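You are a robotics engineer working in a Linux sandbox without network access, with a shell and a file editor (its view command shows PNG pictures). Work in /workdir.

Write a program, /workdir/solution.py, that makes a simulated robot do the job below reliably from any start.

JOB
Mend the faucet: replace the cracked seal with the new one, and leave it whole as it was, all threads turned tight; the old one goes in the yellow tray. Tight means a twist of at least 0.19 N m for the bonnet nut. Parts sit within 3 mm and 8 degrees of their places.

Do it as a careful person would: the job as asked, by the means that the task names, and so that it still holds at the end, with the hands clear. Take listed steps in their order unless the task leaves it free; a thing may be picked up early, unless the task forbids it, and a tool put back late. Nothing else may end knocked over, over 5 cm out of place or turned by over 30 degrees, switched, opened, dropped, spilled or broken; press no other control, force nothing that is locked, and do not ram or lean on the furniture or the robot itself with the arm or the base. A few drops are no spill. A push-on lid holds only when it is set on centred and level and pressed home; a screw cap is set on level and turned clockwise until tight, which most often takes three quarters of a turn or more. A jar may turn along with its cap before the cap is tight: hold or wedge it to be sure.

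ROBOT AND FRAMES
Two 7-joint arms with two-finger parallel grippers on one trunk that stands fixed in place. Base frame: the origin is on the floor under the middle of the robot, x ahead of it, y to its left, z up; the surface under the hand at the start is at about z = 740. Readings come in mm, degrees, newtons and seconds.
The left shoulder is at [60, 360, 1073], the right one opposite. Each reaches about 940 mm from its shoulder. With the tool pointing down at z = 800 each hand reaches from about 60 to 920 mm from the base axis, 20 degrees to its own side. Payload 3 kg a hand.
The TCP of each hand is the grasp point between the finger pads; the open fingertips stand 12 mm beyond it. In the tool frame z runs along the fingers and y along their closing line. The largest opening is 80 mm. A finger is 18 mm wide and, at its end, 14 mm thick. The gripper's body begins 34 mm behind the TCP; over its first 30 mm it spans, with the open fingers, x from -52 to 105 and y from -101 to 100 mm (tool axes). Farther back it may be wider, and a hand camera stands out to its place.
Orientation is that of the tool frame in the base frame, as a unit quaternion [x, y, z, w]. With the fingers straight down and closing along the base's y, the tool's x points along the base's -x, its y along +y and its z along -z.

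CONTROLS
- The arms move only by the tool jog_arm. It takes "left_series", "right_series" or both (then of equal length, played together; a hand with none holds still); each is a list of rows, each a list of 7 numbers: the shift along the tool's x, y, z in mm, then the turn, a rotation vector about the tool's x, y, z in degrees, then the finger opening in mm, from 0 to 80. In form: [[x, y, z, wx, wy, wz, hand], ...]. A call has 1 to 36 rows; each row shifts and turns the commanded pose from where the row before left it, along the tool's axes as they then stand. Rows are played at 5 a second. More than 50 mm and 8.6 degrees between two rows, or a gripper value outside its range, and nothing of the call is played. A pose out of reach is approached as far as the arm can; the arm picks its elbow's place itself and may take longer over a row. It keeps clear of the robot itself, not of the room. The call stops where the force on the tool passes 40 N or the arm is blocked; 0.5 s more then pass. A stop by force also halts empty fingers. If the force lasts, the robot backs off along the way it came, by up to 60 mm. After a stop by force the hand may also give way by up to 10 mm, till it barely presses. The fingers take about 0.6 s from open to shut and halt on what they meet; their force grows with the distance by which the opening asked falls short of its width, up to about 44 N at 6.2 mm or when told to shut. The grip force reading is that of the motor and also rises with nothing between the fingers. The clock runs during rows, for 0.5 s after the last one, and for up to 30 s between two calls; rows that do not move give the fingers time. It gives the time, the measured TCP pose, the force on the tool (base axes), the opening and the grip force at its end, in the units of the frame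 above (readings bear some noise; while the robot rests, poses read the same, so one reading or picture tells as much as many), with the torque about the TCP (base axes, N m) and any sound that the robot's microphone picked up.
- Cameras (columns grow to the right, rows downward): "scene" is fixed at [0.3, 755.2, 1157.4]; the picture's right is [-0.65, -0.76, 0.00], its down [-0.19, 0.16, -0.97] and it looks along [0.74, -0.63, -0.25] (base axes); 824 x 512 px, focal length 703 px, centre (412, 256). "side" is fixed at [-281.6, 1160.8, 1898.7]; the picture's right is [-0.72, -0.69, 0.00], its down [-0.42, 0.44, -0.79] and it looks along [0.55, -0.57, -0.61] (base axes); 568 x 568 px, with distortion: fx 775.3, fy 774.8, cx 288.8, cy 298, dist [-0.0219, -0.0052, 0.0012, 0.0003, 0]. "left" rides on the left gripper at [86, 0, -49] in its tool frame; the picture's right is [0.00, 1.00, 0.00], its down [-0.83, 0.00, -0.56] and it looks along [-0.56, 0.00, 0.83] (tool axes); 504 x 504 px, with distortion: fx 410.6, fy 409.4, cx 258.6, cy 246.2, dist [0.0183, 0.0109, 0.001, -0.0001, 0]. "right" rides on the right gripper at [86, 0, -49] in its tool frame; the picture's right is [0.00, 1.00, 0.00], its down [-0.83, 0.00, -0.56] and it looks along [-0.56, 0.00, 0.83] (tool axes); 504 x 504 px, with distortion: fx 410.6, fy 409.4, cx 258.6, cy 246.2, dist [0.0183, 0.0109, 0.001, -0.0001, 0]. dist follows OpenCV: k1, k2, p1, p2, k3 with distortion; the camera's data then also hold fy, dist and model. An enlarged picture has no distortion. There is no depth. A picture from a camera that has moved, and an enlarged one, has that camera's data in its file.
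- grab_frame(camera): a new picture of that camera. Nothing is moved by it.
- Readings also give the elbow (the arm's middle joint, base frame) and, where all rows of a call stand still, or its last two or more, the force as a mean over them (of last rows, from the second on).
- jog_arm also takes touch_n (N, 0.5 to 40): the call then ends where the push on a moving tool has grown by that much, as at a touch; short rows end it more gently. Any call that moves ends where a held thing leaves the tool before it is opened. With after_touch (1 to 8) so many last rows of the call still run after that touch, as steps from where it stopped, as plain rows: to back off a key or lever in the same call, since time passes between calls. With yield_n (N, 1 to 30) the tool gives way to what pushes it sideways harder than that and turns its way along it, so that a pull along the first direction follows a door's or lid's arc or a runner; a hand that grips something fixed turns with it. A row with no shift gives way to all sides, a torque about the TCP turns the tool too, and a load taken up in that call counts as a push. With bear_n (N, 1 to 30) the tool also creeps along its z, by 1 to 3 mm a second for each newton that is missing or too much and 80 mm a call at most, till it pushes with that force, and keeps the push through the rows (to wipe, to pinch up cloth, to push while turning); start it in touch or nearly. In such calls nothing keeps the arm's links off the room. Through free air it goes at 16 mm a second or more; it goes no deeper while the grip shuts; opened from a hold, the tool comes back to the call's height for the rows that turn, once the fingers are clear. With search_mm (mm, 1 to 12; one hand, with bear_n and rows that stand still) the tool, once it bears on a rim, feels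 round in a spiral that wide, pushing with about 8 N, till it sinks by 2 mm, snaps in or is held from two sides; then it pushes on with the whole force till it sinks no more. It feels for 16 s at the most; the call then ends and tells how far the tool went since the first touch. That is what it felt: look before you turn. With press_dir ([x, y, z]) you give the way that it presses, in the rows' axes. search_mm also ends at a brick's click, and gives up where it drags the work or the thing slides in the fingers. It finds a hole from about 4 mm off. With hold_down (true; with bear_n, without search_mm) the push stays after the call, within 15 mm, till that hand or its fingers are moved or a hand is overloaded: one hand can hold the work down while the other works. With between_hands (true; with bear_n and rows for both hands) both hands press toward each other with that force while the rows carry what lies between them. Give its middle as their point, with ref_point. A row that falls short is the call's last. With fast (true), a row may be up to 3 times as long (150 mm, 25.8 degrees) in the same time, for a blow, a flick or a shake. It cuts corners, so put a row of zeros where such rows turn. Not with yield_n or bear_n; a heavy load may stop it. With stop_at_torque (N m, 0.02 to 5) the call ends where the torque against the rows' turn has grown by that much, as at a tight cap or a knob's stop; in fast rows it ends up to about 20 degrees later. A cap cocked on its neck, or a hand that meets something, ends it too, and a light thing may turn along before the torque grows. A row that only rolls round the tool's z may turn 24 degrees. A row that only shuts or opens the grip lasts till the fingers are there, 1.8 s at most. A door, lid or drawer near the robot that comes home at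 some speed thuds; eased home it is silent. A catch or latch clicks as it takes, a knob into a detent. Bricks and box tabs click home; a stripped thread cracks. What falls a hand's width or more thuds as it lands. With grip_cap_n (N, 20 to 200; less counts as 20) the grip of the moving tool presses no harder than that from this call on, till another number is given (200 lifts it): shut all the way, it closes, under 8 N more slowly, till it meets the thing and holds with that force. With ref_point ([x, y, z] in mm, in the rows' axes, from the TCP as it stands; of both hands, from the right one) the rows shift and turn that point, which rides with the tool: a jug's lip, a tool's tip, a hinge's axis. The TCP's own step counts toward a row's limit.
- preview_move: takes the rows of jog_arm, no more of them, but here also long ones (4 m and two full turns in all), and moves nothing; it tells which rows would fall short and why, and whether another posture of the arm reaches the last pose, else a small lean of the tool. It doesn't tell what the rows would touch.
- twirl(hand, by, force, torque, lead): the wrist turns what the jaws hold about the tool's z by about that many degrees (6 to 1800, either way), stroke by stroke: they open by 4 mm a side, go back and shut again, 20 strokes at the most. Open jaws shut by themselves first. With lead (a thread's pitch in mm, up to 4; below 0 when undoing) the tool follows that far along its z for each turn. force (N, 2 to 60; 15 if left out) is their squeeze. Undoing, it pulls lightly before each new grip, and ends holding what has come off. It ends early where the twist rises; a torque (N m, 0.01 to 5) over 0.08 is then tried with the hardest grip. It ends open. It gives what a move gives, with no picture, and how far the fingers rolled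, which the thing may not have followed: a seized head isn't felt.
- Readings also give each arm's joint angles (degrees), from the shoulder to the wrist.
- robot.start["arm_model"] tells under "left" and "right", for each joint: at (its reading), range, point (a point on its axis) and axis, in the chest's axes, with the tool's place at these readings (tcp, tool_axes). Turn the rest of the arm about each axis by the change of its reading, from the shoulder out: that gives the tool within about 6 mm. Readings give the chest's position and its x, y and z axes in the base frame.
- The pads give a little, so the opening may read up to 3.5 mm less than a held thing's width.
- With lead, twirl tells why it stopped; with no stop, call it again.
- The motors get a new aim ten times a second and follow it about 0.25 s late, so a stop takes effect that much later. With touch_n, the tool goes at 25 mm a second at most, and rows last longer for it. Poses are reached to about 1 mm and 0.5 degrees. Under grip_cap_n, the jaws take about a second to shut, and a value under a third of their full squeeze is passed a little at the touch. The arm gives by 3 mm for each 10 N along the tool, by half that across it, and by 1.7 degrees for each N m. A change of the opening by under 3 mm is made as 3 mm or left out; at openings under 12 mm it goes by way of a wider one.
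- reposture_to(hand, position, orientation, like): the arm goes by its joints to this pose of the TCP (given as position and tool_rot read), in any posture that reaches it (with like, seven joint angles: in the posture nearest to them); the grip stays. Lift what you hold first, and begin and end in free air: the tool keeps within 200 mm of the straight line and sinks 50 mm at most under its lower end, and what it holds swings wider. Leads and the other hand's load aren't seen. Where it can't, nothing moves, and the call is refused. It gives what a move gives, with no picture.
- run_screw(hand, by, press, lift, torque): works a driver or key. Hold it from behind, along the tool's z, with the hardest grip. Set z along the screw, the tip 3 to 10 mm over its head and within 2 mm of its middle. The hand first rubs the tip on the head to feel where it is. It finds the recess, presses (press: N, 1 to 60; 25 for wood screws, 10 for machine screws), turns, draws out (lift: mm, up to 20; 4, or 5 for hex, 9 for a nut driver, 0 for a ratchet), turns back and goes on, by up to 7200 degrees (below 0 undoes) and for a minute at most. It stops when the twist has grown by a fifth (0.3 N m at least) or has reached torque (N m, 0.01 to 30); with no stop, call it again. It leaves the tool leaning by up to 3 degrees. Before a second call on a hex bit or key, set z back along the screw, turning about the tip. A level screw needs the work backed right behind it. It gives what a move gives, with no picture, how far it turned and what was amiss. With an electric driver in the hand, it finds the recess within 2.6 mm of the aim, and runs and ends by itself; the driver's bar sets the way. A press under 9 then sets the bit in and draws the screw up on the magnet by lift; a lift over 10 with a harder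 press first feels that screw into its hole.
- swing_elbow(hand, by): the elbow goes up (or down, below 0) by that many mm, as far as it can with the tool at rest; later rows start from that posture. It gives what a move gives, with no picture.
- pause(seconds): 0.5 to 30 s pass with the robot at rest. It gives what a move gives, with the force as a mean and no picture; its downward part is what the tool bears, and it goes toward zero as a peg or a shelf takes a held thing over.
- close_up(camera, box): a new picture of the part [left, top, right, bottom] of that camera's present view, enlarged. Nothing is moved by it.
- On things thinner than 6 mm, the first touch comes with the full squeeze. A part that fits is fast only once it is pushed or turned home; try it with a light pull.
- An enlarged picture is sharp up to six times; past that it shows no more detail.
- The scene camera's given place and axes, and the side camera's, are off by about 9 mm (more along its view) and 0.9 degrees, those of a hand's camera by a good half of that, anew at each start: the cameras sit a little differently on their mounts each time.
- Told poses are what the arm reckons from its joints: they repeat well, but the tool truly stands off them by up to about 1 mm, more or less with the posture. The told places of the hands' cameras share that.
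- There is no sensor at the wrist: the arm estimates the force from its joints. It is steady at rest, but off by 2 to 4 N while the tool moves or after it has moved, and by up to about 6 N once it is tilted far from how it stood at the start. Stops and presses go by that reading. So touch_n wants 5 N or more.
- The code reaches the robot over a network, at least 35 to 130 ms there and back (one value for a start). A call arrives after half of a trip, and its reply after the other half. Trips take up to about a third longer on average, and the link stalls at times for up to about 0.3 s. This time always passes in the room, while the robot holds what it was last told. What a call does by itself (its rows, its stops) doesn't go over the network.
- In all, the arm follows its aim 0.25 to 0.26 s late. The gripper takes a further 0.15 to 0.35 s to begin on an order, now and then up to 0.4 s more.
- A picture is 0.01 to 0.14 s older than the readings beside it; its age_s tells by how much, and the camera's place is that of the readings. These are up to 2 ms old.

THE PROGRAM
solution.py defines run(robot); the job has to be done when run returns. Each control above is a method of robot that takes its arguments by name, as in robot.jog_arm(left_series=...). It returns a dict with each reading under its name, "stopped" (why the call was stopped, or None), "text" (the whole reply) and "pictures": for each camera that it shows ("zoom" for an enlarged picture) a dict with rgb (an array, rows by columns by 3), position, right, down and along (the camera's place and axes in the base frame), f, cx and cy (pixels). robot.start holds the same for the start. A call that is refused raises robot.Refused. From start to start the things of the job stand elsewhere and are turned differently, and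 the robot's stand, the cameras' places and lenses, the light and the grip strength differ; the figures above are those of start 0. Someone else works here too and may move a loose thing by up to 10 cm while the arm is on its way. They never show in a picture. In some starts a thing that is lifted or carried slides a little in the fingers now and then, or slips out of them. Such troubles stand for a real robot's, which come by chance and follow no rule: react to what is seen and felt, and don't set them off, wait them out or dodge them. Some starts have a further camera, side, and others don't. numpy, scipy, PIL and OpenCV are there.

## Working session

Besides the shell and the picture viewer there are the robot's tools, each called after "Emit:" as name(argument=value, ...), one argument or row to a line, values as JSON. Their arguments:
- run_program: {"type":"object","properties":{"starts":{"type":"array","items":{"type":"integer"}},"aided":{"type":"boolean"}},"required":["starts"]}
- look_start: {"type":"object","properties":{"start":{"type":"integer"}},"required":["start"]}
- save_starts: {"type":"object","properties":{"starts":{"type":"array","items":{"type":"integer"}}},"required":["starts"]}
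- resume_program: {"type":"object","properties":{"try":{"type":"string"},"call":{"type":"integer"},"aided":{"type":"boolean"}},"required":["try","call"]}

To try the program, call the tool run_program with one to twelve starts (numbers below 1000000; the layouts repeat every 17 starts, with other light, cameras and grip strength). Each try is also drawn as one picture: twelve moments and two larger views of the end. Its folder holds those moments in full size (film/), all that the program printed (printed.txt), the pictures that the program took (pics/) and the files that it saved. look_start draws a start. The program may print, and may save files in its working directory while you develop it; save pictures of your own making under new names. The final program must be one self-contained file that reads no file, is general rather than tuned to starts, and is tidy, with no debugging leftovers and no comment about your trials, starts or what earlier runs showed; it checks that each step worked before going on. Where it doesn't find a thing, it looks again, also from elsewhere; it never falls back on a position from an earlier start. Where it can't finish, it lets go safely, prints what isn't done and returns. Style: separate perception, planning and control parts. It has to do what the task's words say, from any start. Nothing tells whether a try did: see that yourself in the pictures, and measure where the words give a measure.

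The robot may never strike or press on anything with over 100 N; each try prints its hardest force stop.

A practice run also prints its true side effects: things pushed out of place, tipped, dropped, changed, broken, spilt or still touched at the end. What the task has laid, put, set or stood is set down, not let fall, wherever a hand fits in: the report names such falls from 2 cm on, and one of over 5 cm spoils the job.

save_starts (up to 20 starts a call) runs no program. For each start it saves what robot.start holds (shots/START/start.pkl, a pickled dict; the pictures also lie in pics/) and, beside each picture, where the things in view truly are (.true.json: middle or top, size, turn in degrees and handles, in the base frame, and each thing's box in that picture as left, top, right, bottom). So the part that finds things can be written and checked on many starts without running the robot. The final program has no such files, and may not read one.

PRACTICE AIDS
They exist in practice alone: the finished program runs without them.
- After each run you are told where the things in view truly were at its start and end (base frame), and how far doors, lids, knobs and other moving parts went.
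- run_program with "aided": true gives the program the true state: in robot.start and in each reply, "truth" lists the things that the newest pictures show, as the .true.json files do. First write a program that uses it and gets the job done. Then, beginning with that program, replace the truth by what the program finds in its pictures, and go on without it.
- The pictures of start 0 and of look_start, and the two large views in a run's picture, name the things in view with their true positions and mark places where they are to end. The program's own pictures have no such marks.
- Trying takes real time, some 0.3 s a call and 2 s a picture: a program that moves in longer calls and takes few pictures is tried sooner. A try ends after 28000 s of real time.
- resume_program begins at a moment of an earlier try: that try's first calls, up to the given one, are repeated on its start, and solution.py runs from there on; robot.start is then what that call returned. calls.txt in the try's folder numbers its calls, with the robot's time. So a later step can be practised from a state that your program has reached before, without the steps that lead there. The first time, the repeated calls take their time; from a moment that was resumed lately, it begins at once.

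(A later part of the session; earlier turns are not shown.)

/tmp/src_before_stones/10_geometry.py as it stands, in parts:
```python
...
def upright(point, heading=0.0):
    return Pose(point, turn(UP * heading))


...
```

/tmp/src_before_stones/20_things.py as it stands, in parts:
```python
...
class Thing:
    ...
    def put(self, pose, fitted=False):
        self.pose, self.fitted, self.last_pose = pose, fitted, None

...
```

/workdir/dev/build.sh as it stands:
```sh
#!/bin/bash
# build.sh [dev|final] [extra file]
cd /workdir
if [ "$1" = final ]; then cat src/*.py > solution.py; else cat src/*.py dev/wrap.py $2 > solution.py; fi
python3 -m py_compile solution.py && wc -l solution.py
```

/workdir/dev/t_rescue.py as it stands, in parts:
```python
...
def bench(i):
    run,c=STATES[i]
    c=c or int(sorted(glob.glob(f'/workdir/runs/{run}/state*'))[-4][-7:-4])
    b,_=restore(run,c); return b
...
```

```bash
cd /workdir; cat src/70_job.py; cat dev/wrap.py; cat dev/resume.sh; cat dev/sum.sh
```

```text
# ----------------------------------------------------------------------- job

class Job(Skills):
    """The repair, step by step; each step is tried again from what is then seen if it goes wrong."""

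    ATTEMPTS = 20
    NUDGES = ((0, 0), (0, 0), (0, 0.7), (0, -0.7), (0, 0), (0.7, 0), (0, 1.2), (0, -1.2), (-0.7, 0))

    def __init__(self, robot):
        super().__init__(robot)
        self.shots, self.more_shots = [], self.lookouts()
        self.nudges = {part: cycle(self.NUDGES) for part in self.bench.parts}

    def shoot(self):
        """Adds a view from the next lookout to the survey; returns whether there was one left."""
        for arm, pose in islice(self.more_shots, 1):
            self.shots.append((arm, self.look_from(arm, pose)))
            return True
        return False

    def spot(self, thing):
        """Finds a thing in the survey's views, and takes more of them if they do not show it well.
        The more views there are, the less well one pose has to fit them all."""
        while True:
            views = [view for _, view in self.shots]
            pose, score = identify(views, thing, self.bench.known(but=thing), self.bench.bounds)
            if score > self.SEEN * max(1.3 - len(views) / 10, 0.5):
                thing.put(pose)
                return
            if not self.shoot():
                raise Missing(f"the {thing.name} is nowhere to be seen")

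    def survey(self):
        bench = self.bench
        for _ in range(3 - len(self.shots)):
            self.shoot()
        bench.enclose(table_bounds([view for _, view in self.shots]))
        if bench.faucet.pose is None:
            self.spot(bench.whole)
            self.place_faucet(bench.whole.pose)
        self.spot(bench.leaflet)

    def place_faucet(self, pose):
        bench = self.bench
        bench.faucet.pose = upright(pose.at_height(TABLE).p, pose.heading)
        for part in (bench.old_seal, bench.cartridge, bench.nut, bench.sleeve, bench.handle):
            part.put(bench.seat(part), fitted=True)

    def calibrate(self, arm):
        """Looks at the faucet from several sides till the camera's mount accounts for all the views.
        The left camera, which guides the fitting, also fixes the faucet's place."""
        faucet, views = self.bench.faucet, [view for owner, view in self.shots if owner is arm]
        sides, slack = ((60, 0, -60, -120, -170), 10.0) if arm is self.left else ((-60, 0, 60), 0.5)
        for offset, enough in ((0, 0.5), (-25, 0.5), (20, 0.35)):
            poses = [arm.plan.viewpoint(faucet.pose.carry(UP * 140), side + offset, (240, 300, 380)) for side in sides]
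            views += [self.look_from(arm, pose) for pose in poses if pose]
            mount, pose, support = calibrate(views, self.bench.whole.shape, faucet.pose, slack)
            if support > enough and len(views) >= len(sides):
                arm.camera.mount = mount
                if arm is self.left:
                    self.place_faucet(pose)
                return
        raise Trouble(f"the {arm.side} camera's pictures of the faucet do not agree")

    def pick(self, part):
        """Takes a part in the left hand, from the table or off the faucet."""
        arm, bench = self.left, self.bench
        self.reach_plainly(arm, part)
        if part is bench.old_seal and bench.seated(part):
            bench.faucet.pose = Pose(part.pose.at_height(TABLE).p, bench.faucet.pose.R)
        if part is bench.nut and part.fitted:
            self.unscrew(arm, part)
            self.take(arm, part, pull=15)
        else:
            self.take(arm, part)

    def unscrew(self, arm, nut):
        """Turns the nut back till it comes off, or till the hand has followed the whole thread and more."""
        top = self.bench.seat(nut).p[2] + THREAD_LENGTH
        for _ in range(5):
            turns = (top + nut.grips[0] - arm.pose.p[2]) / PITCH + 1
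            if turns < 0.3:
                break
            if "come off" in arm.twirl(by=-360 * min(turns, 5), force=30, lead=-PITCH):
                top = arm.pose.p[2] - nut.grips[0]
                break
        nut.pose = upright(arm.pose.at_height(top).p, arm.pose.heading)

    def take_off(self, part):
        if part.fitted:
            self.pick(part)
            self.park(self.left, self.left)

    def lies_in_tray(self, seal):
        """Whether the seal was last seen in the tray, and a new look bears that out."""
        bench = self.bench
        for view in self.close_looks(bench.tray.middle, 1) if bench.in_tray(seal.middle) else ():
            self.measure(view, bench.tray)
            self.measure(view, seal)
        return bench.in_tray(seal.middle)

    def discard(self, seal):
        """Lays the cracked seal in the tray, with a hand that reaches it."""
        if self.lies_in_tray(seal):
            return
        load = seal, tool_pose(UP * seal.grips[0], 0).inverse()
        arm = next((arm for arm in self.arms if arm.plan.discarding(load)), None)
        if arm is None:
            raise Trouble("neither hand reaches the tray")
        if arm is self.left:
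            self.pick(seal)
        else:
            self.take_off(seal)
            self.reach_plainly(arm, seal)
            self.take(arm, seal)
        for tool, _ in filter(None, [arm.plan.discarding(arm.load)]):
            self.go(arm, tool.raised(75))
            self.measure(arm.look(), self.bench.tray, hidden=[(seal.shape, arm.pose @ arm.load[1])])
        self.set_down(arm, lambda: arm.plan.discarding(arm.load))
        if not self.lies_in_tray(seal):
            raise Trouble("the cracked seal missed the tray")

    def lower_onto_seat(self, arm, part):
        """Lowers the held part till it is down, or on its thread or its catch; returns whether it got there.
        Where a hard part sticks, the hand feels round for the fit. A soft one tips in the fingers toward
        what it has caught on, which shows how far off it was held."""
        def stuck():
            return arm.pose.p[2] - seating.p[2] > part.leeway

        seating = arm.plan.seating(arm.load)
        entry = arm.plan.clear_of(seating, arm.width, arm.load).p[2] - seating.p[2]
        self.go(arm, seating.raised(entry + 4))
        self.check_hold(arm)
        seating = arm.plan.seating(arm.load) @ Pose((*next(self.nudges[part]), 0))
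        arm.move(seating.raised(entry), step=4)
        arm.move(seating.raised(entry - 4), step=2)
        arm.feel(seating.raised(-4), 7)
        if stuck() and not part.squeeze:
            arm.search()
        if not stuck():
            return True
        pushed = arm.pose
        arm.move(seating.raised(entry), step=5)
        if part.squeeze:
            self.check_hold(arm)
            off = (self.bench.seat(part).p - pushed.carry(arm.load[1].p))[:2] @ pushed.R[:2, 0]
            arm.load = part, arm.load[1].moved((np.clip(off, -2, 2), 0, 0))
        return False

    def insert(self, arm, part):
        """Tries a few times; a cartridge that fell may also be held a quarter turn off its pins."""
        for spin in (-90, 90, -90, 90):
            if self.lower_onto_seat(arm, part):
                return
            if part is self.bench.cartridge:
                arm.load = part, arm.load[1] @ upright((0, 0, 0), spin)
        raise Trouble(f"the {part.name} does not go in")

    def tighten(self, arm):
        with suppress(Bump):
            return any("torque asked for" in arm.twirl(by=1800, force=20, lead=PITCH, torque=0.4) for _ in range(5))
        return False

    def press_home(self, arm, part):
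        """Presses on the top of a part with the fingertips."""
        top = tool_pose(part.pose.carry(UP * (part.shape.high[2] + 12)), self.bench.faucet.pose.heading)
        self.go(arm, top.raised(8), part.width - 26)
        arm.feel(top.raised(-20), 30, step=2)
        arm.move(top.raised(10), step=12)

    def inspect(self, part):
        """Looks at a fitted part from where the hand would reach for it."""
        seat = self.bench.seat(part)
        self.go(self.left, backed(tool_pose(seat.carry(UP * part.grips[0]), seat.heading)), part.opening)
        self.measure(self.left.look(), part)

    def put_on(self, part):
        arm, bench, firm = self.left, self.bench, True
        if part is bench.ring and bench.cartridge.shape is RINGED_CARTRIDGE:
            bench.part_ring(bench.seat(part), fitted=True)
        if part is bench.nut or not bench.seated(part):
            self.pick(part)
            self.insert(arm, part)
            firm = part is not bench.nut or self.tighten(arm)
            self.let_go(arm, part.opening, fitted=True)
        if part is bench.sleeve:
            self.press_home(arm, part)
        self.inspect(part)
        if not (firm and bench.seated(part)):
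            raise Trouble(f"the {part.name} does not sit right")

    def persist(self, step, *things):
        """Runs a step till it works; poses that an arm misses are avoided for the next few attempts."""
        bumped, troubles = False, Counter()
        for attempt in range(self.ATTEMPTS):
            for arm in self.arms if attempt % 4 == 0 else ():
                arm.plan.missed.clear()
            try:
                self.regain(bumped)
                return step(*things)
            except (Trouble, self.robot.Refused) as trouble:
                troubles[str(trouble)] += 1
                if attempt == self.ATTEMPTS - 1 or troubles[str(trouble)] == getattr(trouble, "patience", 5):
                    raise
                bumped = isinstance(trouble, Bump)
                print(f"Trying again: {trouble}")

    def steps(self):
        bench = self.bench
        yield "look over the table", self.survey
        for arm in self.arms:
            yield f"calibrate the {arm.side} camera", self.calibrate, arm
        for thing in (bench.leaflet, bench.tray, bench.new_seal):
            yield f"find the {thing.name}", self.spot, thing
        for part in (bench.handle, bench.sleeve, bench.nut, bench.cartridge):
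            yield f"take off the {part.name}", self.take_off, part
        yield "lay the cracked seal in the tray", self.discard, bench.old_seal
        for part in (bench.new_seal, bench.cartridge, bench.ring, bench.nut, bench.sleeve, bench.handle):
            yield f"put on the {part.name}", self.put_on, part
        yield "see that the cracked seal is still in the tray", self.discard, bench.old_seal

    def stand_clear(self):
        for arm, release in product(self.arms, (self.put_aside, self.lower_and_leave)):
            with suppress(Trouble, self.robot.Refused):
                if arm.load:
                    release(arm)
        with suppress(Trouble, self.robot.Refused):
            self.busy.retire()


def run(robot):
    job = Job(robot)
    steps = list(job.steps())
    try:
        while steps:
            job.persist(*steps[0][1:])
            steps.pop(0)
        print("The faucet is mended.")
    except (Trouble, robot.Refused) as trouble:
        print(f"Stopped: {trouble}. Not done: {', '.join(step[0] for step in steps)}.")
    finally:
        job.stand_clear()


# ======================= dev wrapper (not part of the solution) =======================
import json, time, traceback, pickle, base64
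np.set_printoptions(precision=1, suppress=True, linewidth=220)
TR={}; NAMES={'cracked seal':'cracked seal','new seal':'new seal','cartridge':'faucet cartridge','nut':'bonnet nut','sleeve':'trim sleeve','handle':'faucet handle','tray':'yellow tray','leaflet':'faucet leaflet','ring':'pressure ring'}
STATE=None; HOOK={}; ARMLOG=[]
class Spy:
    def __init__(s,robot):
        s.r=robot; s.start=robot.start; s.Refused=robot.Refused; s.n=0; s.log=[]; s.last=robot.start; s.fresh=set(); s.elbow=0
        for t in robot.start.get('truth',[]): TR[t['name']]=t
    def __getattr__(s,name):
        f=getattr(s.r,name)
        def g(**kw):
            res=f(**kw); s.n+=1; was=s.last
            if 'left_position' in res: s.last=res; s.elbow=min(s.elbow,res['right_elbow'][1]); ARMLOG.append({'call':s.n,**{k:list(res[k]) for k in res if k.endswith(('_position','_tool_rot','_elbow','joint angles')) and k[0] in 'lr'}})
            if 'heard' in res.get('text',''): print('  ',s.n,[l[-60:] for l in res['text'].split('\n') if 'heard' in l][0])
            if name=='twirl': print('  ',s.n,'twirl',round(kw['by']),'dz %.1f'%(res['left_position'][2]-was['left_position'][2]),res['stopped'],'gap',res['left_finger_gap'],'%.0fs'%(res['time_s']-was['time_s']))
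            elif res.get('stopped') and ('as much as was asked' not in res['stopped']): print('   STOPPED',s.n,res['stopped'][:(70 if 'left the' in res['stopped'] else 200)])
            for t in res.get('truth',[]): TR[t['name']]=t
            if res.get('pictures') and name=='grab_frame':
                c=kw['camera']; s.fresh={t['name'] for t in res.get('truth',[])}
                s.log.append(dict(call=s.n,tag=TAG[-1],p=list(s.last[c+'_position']),R=Rotation.from_quat(s.last[c+'_tool_rot']).as_matrix().tolist(),gap=s.last[c+'_finger_gap'],truth=res.get('truth',[])))
                json.dump(s.log,open('log.json','w'),default=float)
            return res
        return g
TAG=['']
def v3(v): return '('+' '.join('%.1f'%x for x in v)+')'
def err(thing,pose):
    t=TR.get(NAMES.get(thing.name))
    if pose is None: return 'none'
    o=f'{v3(pose.p)} h{pose.heading:.0f} t{pose.tilt:.1f}'
    if t and t['name'] in S.fresh and 'centre' in t:
        o+=f" E{v3(pose.carry(thing.shape.middle)-t['centre'])}"
        if abs(pose.tilt-t['tilt'])>2: o+=f" tilt{t['tilt']}"
    return o
def logged(name,short):
    f=globals()[name]
    def g(view,thing,*a):
        t0=time.process_time(); pose,score=f(view,thing,*a)
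        x=''
        if name=='fit_held': x=f' mv{v3(pose.p-a[0].p)}'
        if name=='fit_stacked': o=JOB.bench.seat(thing).inverse()@pose; x=f' off{v3(o.p)}'
        dt=time.process_time()-t0
        print(f'  {S.n} {short} {thing.name} s{score:.2f} {err(thing,pose)}{x}'+(f' {dt:.0f}s' if dt>3 else ''))
        return pose,score
    globals()[name]=g
for n in (('identify','id'),('track','trk'),('fit_stacked','stk'),('fit_held','held')): logged(*n)
_cal=calibrate
def calibrate(views,*a):
    m,p,s=_cal(views,*a); print(f'  {S.n} cal n{len(views)} {v3(m.p)} {v3(turn_vector(m.R))} F{v3(p.p)} {p.heading:.1f} s{s:.2f}'); return m,p,s
_persist=Job.persist
def PR(p): return None if p is None else (p.p,p.R)
def UNP(p): return None if p is None else Pose(*p)
def persist(self,step,*parts):
    global JOB; JOB=self
    k=len(TAG)-1; TAG.append(step.__name__+' '+' '.join(getattr(p,'name',None) or p.side for p in parts)); b=self.bench
    if STATE and k<STATE['step']: return
    if STATE and k==STATE['step']:
        b.enclose(STATE['bounds'])
        for t in b.things: t.put(UNP(STATE['poses'].get(t.name)),t.name in STATE['fitted'])
        if STATE['bare']: b.cartridge.shape,b.cartridge.shapes=CARTRIDGE,[CARTRIDGE]
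        for a in self.arms: c=STATE['cams'][a.side]; a.camera.mount=Pose(*c[:2]); a.camera.cast=c[2]; a.gap=STATE['gaps'][a.side]; a.aim=UNP(STATE['aims'][a.side])
        self.busy=getattr(self,STATE['busy'])
    print(f"STEP {TAG[-1]} c{S.n} t{S.last['time_s']:.0f} cpu{time.process_time():.0f}")
    state=dict(poses={t.name:PR(t.pose) for t in b.things},fitted=[p.name for p in b.parts if p.fitted],bounds=b.bounds,cams={a.side:(a.camera.mount.p,a.camera.mount.R,a.camera.cast) for a in self.arms},busy=self.busy.side,step=k,gaps={a.side:a.gap for a in self.arms},aims={a.side:PR(a.aim) for a in self.arms},bare=b.cartridge.shape is CARTRIDGE,start={k:S.start[k] for k in ('arm_model','chest position','chest axes')})
    if k>5: pickle.dump(state,open(f'state_{S.n:03d}.pkl','wb'))
    if TAG[-1] in HOOK: HOOK[TAG[-1]](self)
    return _persist(self,step,*parts)
Job.persist=persist
_feel=Arm.feel
def feel(self,goal,force,step=3.0):
    a=self.pose; r=_feel(self,goal,force,step)
    print(f'  {S.n} feel {self.side[0]} {v3(a.p-goal.p)}>{v3(self.pose.p-goal.p)} h{self.reach.angles(goal)[0]:.0f} l{np.linalg.norm(swing(-UP,goal.R[:,2])):.0f} w{self.width:.1f}'+(' touch' if r else '')); return r
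Arm.feel=feel
_run=run
def run(robot):
    global S
    S=Spy(robot)
    if STATE: S.start={**STATE['start'],**robot.start}
    try: _run(S)
    except BaseException: traceback.print_exc(file=__import__('sys').stdout)
    json.dump(ARMLOG,open('arm.json','w'),default=float)
    print(f"END calls {S.n} t{S.last['time_s']:.0f} cpu{time.process_time():.0f} elbow{S.elbow}")
    print(' '*2500)
#!/bin/bash
# resume.sh run call [extra]
cd /workdir; python3 -c "
import base64; print('\nSTATE=pickle.loads(base64.b64decode(%r))'%base64.b64encode(open('runs/$1/state_%03d.pkl'%$2,'rb').read()))" > /tmp/state.py
dev/build.sh dev "/tmp/state.py $3"
#!/bin/bash
# short summary of the last n tries
cd /workdir; for d in $(ls -d runs/* | tail -${1:-1}); do echo "== $d"; grep -E 'INJECT|Trying|Stopped|mended|END|STOPPED|heard|Error|File' $d/printed.txt | grep -vE 'heard: (pop|snap|thud)|part slipped' | cut -c1-${W:-150} | uniq -c | head -${H:-25}; done
```

```bash
cd /workdir; ls runs | tail -30; ls runs/087_start307; sed -n '/put_on new seal/,$p' runs/087_start307/printed.txt | cut -c1-170 | head -60; tail -30 runs/087_start307/calls.txt | cut -c1-150
```

```text
085_start184
085_start185
085_start186
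085_start187
085_start188
086_start189
086_start190
086_start191
086_start192
086_start193
086_start194
086_start195
086_start196
086_start197
086_start198
086_start199
086_start300
087_start301
087_start302
087_start303
087_start304
087_start305
087_start306
087_start307
087_start308
087_start309
087_start310
087_start311
087_start312
088_start307
arm.json
calls.txt
film
film.png
log.json
pics
printed.txt
solution.py
state_028.pkl
state_046.pkl
state_062.pkl
state_082.pkl
state_097.pkl
state_117.pkl
STEP put_on new seal c117 t401 cpu44
  121 trk new seal s0.30 (757.0 21.1 741.1) h-118 t0.0 E(0.0 1.1 0.7)
  123 trk new seal s0.30 (757.2 21.0 741.1) h-118 t0.1 E(0.2 1.0 0.7)
  125 feel r (-0.2 0.3 35.4)>(-0.1 -0.1 0.0) h180 l0 w79.9
  141 trk new seal s0.60 (799.4 27.6 741.1) h-133 t0.1 E(-0.6 1.5 1.7)
  143 trk new seal s0.68 (800.2 26.6 740.8) h-133 t0.1 E(0.2 0.6 1.4)
  145 trk new seal s0.68 (800.0 26.9 740.7) h-133 t0.2 E(0.0 0.8 1.3)
  147 feel l (-9.1 -0.6 33.8)>(0.2 0.1 -0.5) h3 l15 w79.7
  154 trk new seal s0.53 (815.7 28.1 740.7) h-132 t0.2 E(0.7 1.1 1.3)
Trying again: neither hand can get at the new seal
  156 id new seal s0.49 (815.4 27.9 740.0) h45 t0.0 E(0.4 0.9 0.6) 5s
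  160 id new seal s0.48 (815.5 27.9 740.5) h-130 t0.0 E(0.5 0.9 1.1) 10s
Trying again: neither hand can get at the new seal
  162 id new seal s0.46 (815.9 27.4 740.0) h49 t0.0 E(0.9 0.4 0.6) 5s
  166 id new seal s0.50 (815.2 28.0 740.4) h50 t0.0 E(0.2 1.0 1.0) 9s
Trying again: neither hand can get at the new seal
  168 id new seal s0.48 (816.1 27.2 740.0) h-134 t0.0 E(1.1 0.2 0.6) 5s
  172 id new seal s0.49 (815.5 27.8 740.0) h49 t0.0 E(0.5 0.8 0.6) 9s
Trying again: neither hand can get at the new seal
  174 id new seal s0.47 (815.7 27.7 740.0) h-132 t0.0 E(0.7 0.8 0.6) 5s
  178 id new seal s0.52 (815.2 27.9 740.5) h-131 t0.0 E(0.2 0.9 1.1) 10s
Trying again: neither hand can get at the new seal
  180 id new seal s0.48 (815.4 27.3 740.0) h-134 t0.0 E(0.4 0.3 0.6) 5s
  184 id new seal s0.50 (815.4 27.9 740.1) h50 t0.0 E(0.4 0.9 0.7) 9s
Trying again: neither hand can get at the new seal
  186 id new seal s0.47 (815.8 27.6 740.0) h49 t0.0 E(0.8 0.6 0.6) 4s
  190 id new seal s0.51 (815.2 28.1 740.5) h48 t0.1 E(0.2 1.1 1.1) 9s
Trying again: neither hand can get at the new seal
  192 id new seal s0.48 (815.5 27.6 740.0) h47 t0.0 E(0.5 0.6 0.6) 5s
  196 id new seal s0.50 (815.4 27.8 740.2) h-131 t0.0 E(0.4 0.8 0.8) 9s
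Trying again: neither hand can get at the new seal
  198 id new seal s0.48 (816.1 27.7 740.0) h-131 t0.0 E(1.1 0.7 0.6) 4s
  202 id new seal s0.51 (815.2 27.9 740.6) h-130 t0.1 E(0.1 0.9 1.2) 9s
Stopped: neither hand can get at the new seal. Not done: put on the new seal, put on the cartridge, put on the ring, put on the nut, put on the sleeve, put on the handle,
END calls 204 t974 cpu1014 elbow-359.2
                                                                                                                                                                          
175 764.1 s jog_arm
176 764.2 s grab_frame
177 767.6 s jog_arm
178 767.7 s grab_frame
179 800.9 s jog_arm
180 801.0 s grab_frame
181 807.1 s jog_arm
182 807.2 s grab_frame
183 810.6 s jog_arm
184 810.7 s grab_frame
185 843.8 s jog_arm
186 843.9 s grab_frame
187 849.7 s jog_arm
188 849.7 s grab_frame
189 853.1 s jog_arm
190 853.2 s grab_frame
191 886.4 s jog_arm
192 886.5 s grab_frame
193 892.5 s jog_arm
194 892.5 s grab_frame
195 895.9 s jog_arm
196 896.0 s grab_frame
197 929.2 s jog_arm
198 929.3 s grab_frame
199 935.1 s jog_arm
200 935.2 s grab_frame
201 938.6 s jog_arm
202 938.7 s grab_frame
203 972.7 s jog_arm
204 974.1 s reposture_to
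```

```bash
cd /workdir; d=$(ls -d runs/088*); echo $d; ls $d $d/pics | head -80; cat $d/printed.txt | cut -c1-170 | head -70
```

```text
runs/088_start307
runs/088_start307:
arm.json
calls.txt
film
film.png
log.json
pics
printed.txt
solution.py
state_000.pkl

runs/088_start307/pics:
142_left.json
142_left.png
147_right.json
147_right.png
149_right.json
149_right.png
170_left.json
170_left.png
175_right.json
175_right.png
177_right.json
177_right.png
192_left.json
192_left.png
196_right.json
196_right.png
198_right.json
198_right.png
205_right.json
205_right.png
215_left.json
215_left.png
219_right.json
219_right.png
222_right.json
222_right.png
224_right.json
224_right.png
226_right.json
226_right.png
228_right.json
228_right.png
230_right.json
230_right.png
232_right.json
232_right.png
234_right.json
234_right.png
237_right.json
237_right.png
239_right.json
239_right.png
241_right.json
241_right.png
243_right.json
243_right.png
245_right.json
245_right.png
247_right.json
247_right.png
249_right.json
249_right.png
252_right.json
252_right.png
254_right.json
254_right.png
STEP put_on new seal c0 t401 cpu1
  4 trk new seal s0.32 (757.1 20.9 741.2) h-118 t0.1 E(0.1 0.9 0.8)
  6 trk new seal s0.32 (757.2 20.9 741.2) h-118 t0.1 E(0.2 0.9 0.8)
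  8 feel r (0.1 -0.5 34.7)>(-0.2 -0.5 -1.0) h180 l0 w79.9
  24 trk new seal s0.64 (799.2 21.7 741.2) h-117 t0.1 E(0.2 1.7 1.8)
  28 trk new seal s0.69 (800.3 21.5 740.5) h-117 t0.1 E(1.3 1.5 1.1)
  30 trk new seal s0.69 (800.0 21.6 740.3) h-117 t0.2 E(1.0 1.6 0.9)
  32 feel r (0.3 -0.9 35.6)>(-0.3 -0.6 -0.1) h355 l0 w79.9
  43 trk new seal s0.64 (838.9 17.0 740.2) h-122 t0.2 E(-0.1 1.0 0.8)
  47 trk new seal s0.71 (838.9 17.5 740.4) h-122 t0.2 E(-0.1 1.5 1.0)
  49 trk new seal s0.69 (838.9 17.8 740.6) h-122 t0.2 E(-0.1 1.8 1.2)
  51 feel r (-9.2 -23.5 24.2)>(-0.2 -0.2 -0.6) h70 l46 w56.0
   STOPPED 52 stopped in row 2 (right hand): the held thing left the tool; the comma
  55 feel r (0.0 0.0 -15.9)>(-0.3 0.1 -0.1) h70 l46 w32.3
  56 held new seal s0.84 (838.8 17.6 755.3) h-122 t1.2 E(-0.2 1.7 -0.1) mv(0.0 -0.1 -1.3)
   STOPPED 57 stopped in row 23 (right hand): the held thing left the tool; the comm
Trying again: the part slipped out of the fingers
  65 id new seal s0.42 (999.2 -127.8 756.6) h15 t90.3 E(1.9 0.7 -0.4) 4s
  69 id new seal s0.58 (995.6 -117.6 757.3) h16 t88.6 E(0.9 2.0 0.4)
Trying again: neither hand can get at the new seal
  71 id new seal s0.55 (999.0 -126.3 757.4) h16 t91.4 E(1.7 2.1 0.3)
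  73 id new seal s0.58 (998.5 -126.3 757.4) h-71 t91.2 E(1.2 2.1 0.3)
Trying again: neither hand can get at the new seal
  75 id new seal s0.54 (998.7 -125.9 757.4) h16 t91.4 E(1.4 2.5 0.3)
  77 id new seal s0.56 (995.3 -117.7 757.2) h16 t88.3 E(0.6 1.9 0.4)
Trying again: neither hand can get at the new seal
  79 id new seal s0.55 (996.2 -117.5 757.0) h-70 t88.7 E(1.5 2.1 0.1)
  81 id new seal s0.56 (995.9 -117.4 757.1) h-72 t88.7 E(1.2 2.2 0.2)
Trying again: neither hand can get at the new seal
  83 id new seal s0.51 (998.3 -126.0 757.5) h16 t91.4 E(1.0 2.4 0.4)
  85 id new seal s0.57 (995.4 -117.4 757.1) h-70 t88.6 E(0.7 2.2 0.2) 3s
Trying again: neither hand can get at the new seal
  87 id new seal s0.52 (998.7 -126.2 757.2) h-71 t91.5 E(1.4 2.2 0.1)
  89 id new seal s0.55 (998.2 -126.5 757.6) h16 t91.5 E(0.9 1.9 0.5)
Trying again: neither hand can get at the new seal
  91 id new seal s0.55 (998.6 -126.2 757.4) h-70 t91.2 E(1.3 2.2 0.3)
  93 id new seal s0.58 (995.8 -117.6 757.1) h-74 t88.8 E(1.1 2.0 0.2)
Trying again: neither hand can get at the new seal
  95 id new seal s0.53 (998.9 -126.1 757.2) h-71 t91.7 E(1.6 2.3 0.1)
  97 id new seal s0.56 (995.3 -117.4 757.2) h-71 t88.4 E(0.6 2.2 0.3)
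Trying again: neither hand can get at the new seal
  99 id new seal s0.56 (998.3 -126.7 757.4) h16 t91.3 E(1.0 1.7 0.2)
  101 id new seal s0.56 (998.2 -126.2 757.3) h-73 t91.3 E(0.9 2.2 0.2)
Stopped: neither hand can get at the new seal. Not done: put on the new seal, put on the cartridge, put on the ring, put on the nut, put on the sleeve, put on the handle,
END calls 103 t791 cpu153 elbow-367.0
                                                                                                                                                                          
```

```bash
cd /workdir; cat > /tmp/hook.py <<'EOF'

def _h(job):
    job.bench.new_seal.put(upright((815.5, 27.8, 740), 50)); job.busy = job.left
    for a in job.arms: a.aim = a.pose; a.gap = 80.0
HOOK['put_on new seal'] = _h
EOF
dev/resume.sh 087_start307 117 /tmp/hook.py; sed -n 150,156p runs/087_start307/calls.txt
```

```text
1915 solution.py
150 582.9 s jog_arm
151 589.6 s jog_arm
152 591.2 s jog_arm
153 597.5 s jog_arm
154 597.6 s grab_frame
155 628.8 s jog_arm
156 628.8 s grab_frame
```

Emit:
resume_program(
  try="087_start307",
  call=154,
  aided=true,
)

```text
start 307: the program ran to its end; ended at 1373 s after 216 calls; force stops 0; side effects: none; picture: runs/089_start307/film.png
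truly, at the start (base frame, mm): new seal middle [757.0, 20.0, 745.0], turned 62.0 degrees; faucet handle middle [670.0, 57.0, 936.0], turned -90.0 degrees; trim sleeve middle [670.0, 20.0, 879.0], turned -90.0 degrees; scrap top [599.0, -276.0, 744.0], turned 130.0 degrees; yellow tray middle [599.0, -276.0, 752.0], turned 130.0 degrees
truly, at the end (base frame, mm): new seal middle [670.0, 19.0, 860.0], turned -90.0 degrees; faucet cartridge middle [670.0, 20.0, 899.0], turned -91.0 degrees; pressure ring middle [670.0, 20.0, 900.0], turned -91.0 degrees; faucet handle middle [670.0, 57.0, 936.0], turned -91.0 degrees; bonnet nut middle [670.0, 20.0, 876.0], turned 15.0 degrees; trim sleeve middle [670.0, 20.0, 879.0], turned -91.0 degrees; cracked seal middle [582.0, -256.0, 748.0], turned 152.0 degrees; scrap top [597.0, -276.0, 744.0], turned 130.0 degrees
```

```bash
cd /workdir; cat runs/089_start307/printed.txt | cut -c1-150 | head -90
```

```text
STEP put_on new seal c0 t598 cpu1
  4 trk new seal s0.73 (815.5 28.3 740.1) h48 t0.1 E(0.5 1.3 0.7)
  6 trk new seal s0.73 (815.6 28.4 740.5) h48 t0.3 E(0.6 1.4 1.1)
  8 feel r (-9.9 -0.2 33.7)>(-0.4 0.5 -0.4) h360 l15 w79.9
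  18 trk new seal s0.66 (846.0 28.5 740.4) h48 t0.2 E(-0.0 0.4 1.0)
  20 trk new seal s0.82 (846.7 28.8 740.0) h47 t0.2 E(0.7 0.7 0.6)
  22 trk new seal s0.82 (846.7 28.7 739.6) h47 t0.2 E(0.7 0.7 0.2)
  24 feel l (-4.8 -7.0 34.3)>(-0.1 0.2 -0.5) h235 l15 w79.7
  25 feel l (-0.1 0.2 9.5)>(-0.1 0.1 8.4) h235 l15 w79.7 touch
  33 trk new seal s0.61 (846.8 27.3 739.6) h45 t0.2 E(0.8 0.3 0.2)
  35 trk new seal s0.83 (846.6 28.2 739.4) h46 t0.2 E(0.5 1.2 -0.0)
Trying again: the new seal offers no steady grasp
  37 trk new seal s0.82 (846.7 28.3 739.4) h46 t0.3 E(0.7 1.2 -0.0)
  39 trk new seal s0.82 (846.7 28.0 739.4) h46 t0.3 E(0.7 1.0 -0.0)
  41 feel l (-4.9 -7.0 34.6)>(0.5 0.5 0.4) h235 l15 w79.7
  42 feel l (0.5 0.5 10.4)>(1.1 -0.2 6.7) h235 l15 w79.7 touch
  50 trk new seal s0.63 (846.9 27.2 739.4) h44 t0.3 E(0.9 1.2 -0.0)
  52 trk new seal s0.84 (846.7 27.7 739.3) h44 t0.3 E(0.7 1.7 -0.1)
  54 trk new seal s0.81 (846.9 27.8 739.3) h44 t0.3 E(0.9 1.8 -0.1)
  56 feel l (-5.3 -7.2 34.0)>(-0.1 0.9 -0.3) h235 l15 w79.7
  57 feel l (-0.1 0.9 9.7)>(0.3 0.3 6.9) h235 l15 w79.7 touch
  65 trk new seal s0.64 (846.9 25.4 739.3) h43 t0.4 E(0.9 0.4 -0.1)
  69 trk new seal s0.83 (846.6 26.7 739.9) h44 t0.3 E(0.6 1.6 0.5)
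  71 trk new seal s0.84 (846.9 26.4 740.3) h43 t0.4 E(0.8 1.4 0.9)
  73 feel r (-0.9 -16.7 31.6)>(0.2 0.2 0.1) h85 l28 w79.9
  74 feel r (0.2 0.2 10.1)>(0.7 0.1 7.0) h85 l28 w79.9 touch
  85 trk new seal s0.73 (850.2 13.9 740.1) h44 t0.3 E(0.2 0.9 0.7)
  89 trk new seal s0.71 (850.1 14.7 740.5) h44 t0.3 E(0.1 1.7 1.1)
  91 trk new seal s0.71 (850.0 14.8 740.7) h44 t0.3 E(-0.0 1.7 1.3)
  93 feel r (-13.5 -23.4 22.5)>(-0.2 0.7 -0.3) h60 l52 w56.0
   STOPPED 94 stopped in row 2 (right hand): the held thing left the tool; the comma
  97 feel r (0.0 -0.1 -16.0)>(-0.2 -0.1 0.3) h60 l52 w32.3
  98 held new seal s0.83 (849.5 14.4 755.7) h44 t1.0 E(0.4 1.4 -0.7) mv(0.1 -0.1 -1.9)
  101 held new seal s0.71 (415.9 -210.6 778.1) h-13 t56.0 E(-0.4 0.4 -0.3) mv(-0.3 0.8 0.4)
  103 feel r (-0.2 0.4 14.9)>(0.3 0.4 3.6) h375 l3 w32.3 touch
  107 trk new seal s0.84 (409.3 -212.6 740.0) h1 t0.1 E(0.3 0.4 0.6)
  111 trk new seal s0.78 (409.5 -212.4 740.1) h1 t0.0 E(0.5 0.6 0.7)
  113 trk new seal s0.79 (409.4 -212.5 740.1) h1 t0.1 E(0.4 0.5 0.7)
  115 feel l (0.3 0.1 35.1)>(0.5 -0.4 0.5) h181 l0 w55.6
  117 feel l (0.5 -0.4 -15.4)>(0.8 -0.0 0.1) h181 l0 w33.0
  118 held new seal s0.83 (409.7 -213.0 755.4) h1 t0.3 E(0.7 -0.1 -0.0) mv(0.0 -0.9 -0.3)
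  120 held new seal s0.73 (671.7 20.9 884.6) h-90 t0.3 E(0.7 0.8 0.2) mv(0.9 0.0 0.4)
  123 feel l (-0.1 0.1 24.8)>(-0.4 -0.4 4.0) h90 l0 w33.7 touch
  128 stk new seal s0.91 (670.2 20.2 856.2) h-90 t0.5 E(0.2 1.2 0.8) off(-0.4 0.2 0.2)
STEP put_on cartridge c128 t1125 cpu532
  130 trk cartridge s0.71 (419.9 179.5 739.9) h91 t0.3 E(-0.0 0.4 0.4)
  132 trk cartridge s0.72 (420.1 179.5 740.0) h91 t0.3 E(0.2 0.3 0.5)
  134 feel l (-0.6 -0.1 35.0)>(-0.1 0.0 -0.6) h91 l0 w55.7
  136 feel l (-0.1 0.0 -16.5)>(-0.2 -0.6 -0.5) h91 l0 w34.2
  137 held cartridge s0.76 (420.3 179.2 755.8) h92 t0.8 E(0.3 -0.3 0.3) mv(0.3 0.3 -0.3)
  139 held cartridge s0.77 (670.4 20.8 884.0) h90 t0.3 E(0.4 -0.4 -0.5) mv(0.1 0.1 -0.2)
  142 feel l (0.0 0.0 16.1)>(0.1 0.1 3.5) h90 l1 w34.2 touch
  147 stk cartridge s0.80 (670.4 20.4 864.8) h89 t0.5 E(0.5 0.1 0.3) off(-0.2 0.0 -0.2)
STEP put_on ring c147 t1152 cpu535
  149 stk ring s0.85 (670.6 20.4 896.3) h90 t0.5 E(0.6 0.4 0.5) off(-0.2 -0.1 -0.1)
STEP put_on nut c149 t1154 cpu535
  151 trk nut s0.75 (509.9 -120.4 739.8) h105 t0.1 E(0.9 0.5 -0.7)
  153 trk nut s0.73 (510.0 -120.5 739.8) h105 t0.2 E(1.0 0.4 -0.7)
  155 feel l (-0.7 -0.2 34.8)>(-0.8 0.0 -0.2) h105 l0 w70.1
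  157 feel l (-0.7 0.0 -16.2)>(-0.3 -0.2 0.5) h105 l0 w46.3
  158 held nut s0.78 (509.9 -120.8 756.9) h105 t0.2 E(0.9 0.1 0.4) mv(-0.6 -0.1 0.4)
  160 held nut s0.81 (670.4 21.2 947.8) h90 t0.3 E(0.3 0.3 0.3) mv(-0.1 -0.0 -0.3)
  163 feel l (-0.0 -0.2 100.2)>(-0.4 -0.6 9.9) h90 l0 w46.2 touch
   164 twirl 1800 dz -4.6 None gap 70.3 67s
   166 twirl 1800 dz -0.9 the twist at the wrist rose to the torque asked for gap 71.4 39s
  171 stk nut s0.82 (670.2 20.4 843.9) h90 t0.2 E(0.3 0.3 0.4) off(-0.2 0.2 -0.1)
STEP put_on sleeve c171 t1296 cpu538
  173 trk sleeve s0.73 (539.9 239.6 740.0) h91 t0.2 E(-0.0 0.6 0.1)
  175 trk sleeve s0.74 (539.9 239.4 739.9) h91 t0.2 E(-0.0 0.5 0.1)
  177 feel l (0.3 -0.2 35.1)>(0.2 0.0 -0.6) h90 l0 w78.4
  179 feel l (0.1 0.0 -16.7)>(-0.0 -0.2 -0.2) h90 l0 w55.3
  180 held sleeve s0.77 (540.3 239.2 756.5) h91 t0.4 E(0.5 0.4 -0.4) mv(0.6 -0.1 0.2)
  182 held sleeve s0.78 (671.5 20.5 946.5) h91 t0.3 E(0.4 0.7 -0.4) mv(0.1 0.0 -0.3)
  185 feel l (-0.3 0.4 103.7)>(0.7 0.4 4.9) h90 l1 w55.3 touch
   190 heard: snap
  190 feel l (-0.2 0.8 28.0)>(1.5 -0.0 19.0) h90 l0 w30.1 touch
  193 stk sleeve s0.80 (670.3 20.4 837.8) h91 t0.2 E(0.4 0.5 -1.1) off(-0.2 0.2 -0.2)
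STEP put_on handle c193 t1335 cpu540
  195 trk handle s0.66 (510.1 24.8 739.4) h90 t0.2 E(-0.0 0.9 0.5)
  197 trk handle s0.65 (510.1 24.7 739.5) h90 t0.2 E(-0.0 0.7 0.5)
  199 feel l (0.1 0.4 36.0)>(-0.1 0.3 0.6) h90 l0 w60.5
  201 feel l (-0.0 0.3 -15.7)>(0.5 0.2 0.5) h90 l0 w39.5
  202 held handle s0.87 (511.3 24.5 755.7) h91 t0.2 E(0.8 0.6 -0.5) mv(0.6 -0.1 0.3)
  204 held handle s0.85 (670.5 20.8 949.6) h90 t0.5 E(0.2 0.9 -0.5) mv(-0.1 -0.1 0.5)
  207 feel l (-0.1 0.3 24.0)>(0.1 0.0 4.4) h89 l0 w39.5 touch
  212 stk handle s0.84 (669.9 20.2 920.7) h89 t3.8 E(0.7 0.4 0.2) off(-0.1 0.6 0.3)
STEP discard cracked seal c212 t1363 cpu543
  214 trk tray s0.61 (599.3 -276.7 740.0) h-50 t0.1 E(2.3 -0.7 -0.0)
  214 trk cracked seal s0.71 (582.5 -255.3 743.5) h-29 t0.2 E(0.5 0.7 0.1)
The faucet is mended.
```

View /workdir/runs/089_start307/film.png

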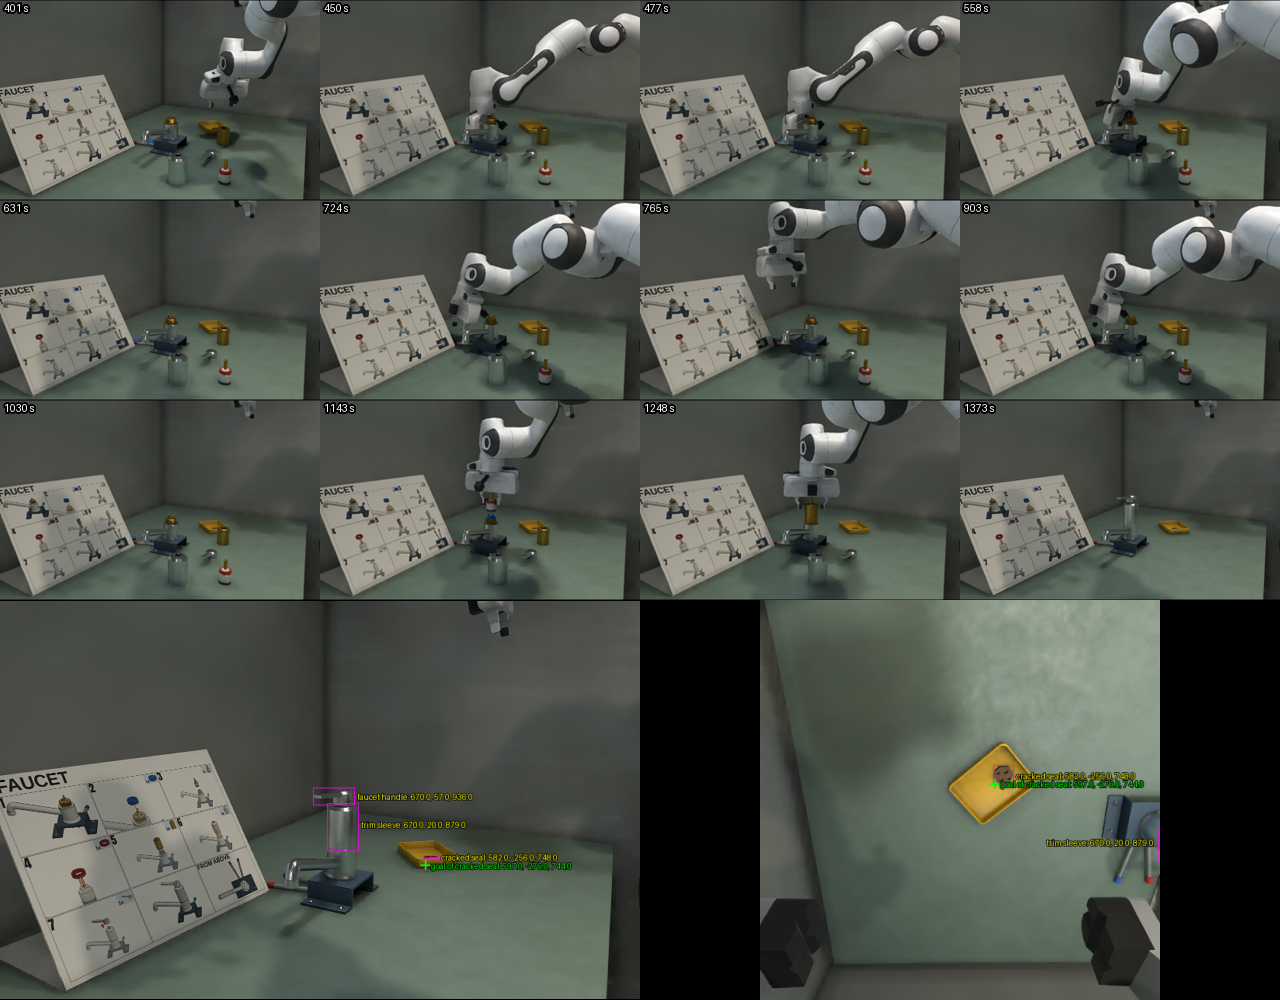

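```bash
cd /workdir; dev/build.sh final; awk 'length>120' solution.py; grep -nE 'open\(|pickle|truth|print\(|#' solution.py; python3 -m pyflakes solution.py 2>&1 | head; cp solution.py dev/final_v3.py
```

```text
1823 solution.py
18:# ------------------------------------------------------------------ geometry
19:# Lengths are in mm, angles in degrees, forces in N; places are in the base frame.
219:# -------------------------------------------------------------------- things
220:# Each shape stands on z = 0 with its axis along z; the faucet's spout and lever point along x.
273:# The gripper in its tool frame; the wrist and the forearm, each along its own axis.
437:    def seat_is_open(self, part):
460:# ---------------------------------------------------------------- perception
462:# Each colour's range of greenness and of warmth, as log ratios counted from the table's own.
809:# ------------------------------------------------------------------ planning
813:# The leans, the step between headings and the clearance with which grasps are sought, ever more closely.
1151:# ------------------------------------------------------------------- control
1390:        if self.bench.seat_is_open(thing):
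1582:# ----------------------------------------------------------------------- job
1787:                print(f"Trying again: {trouble}")
1819:        print("The faucet is mended.")
1821:        print(f"Stopped: {trouble}. Not done: {', '.join(step[0] for step in steps)}.")
python3.13: No module named pyflakes
```

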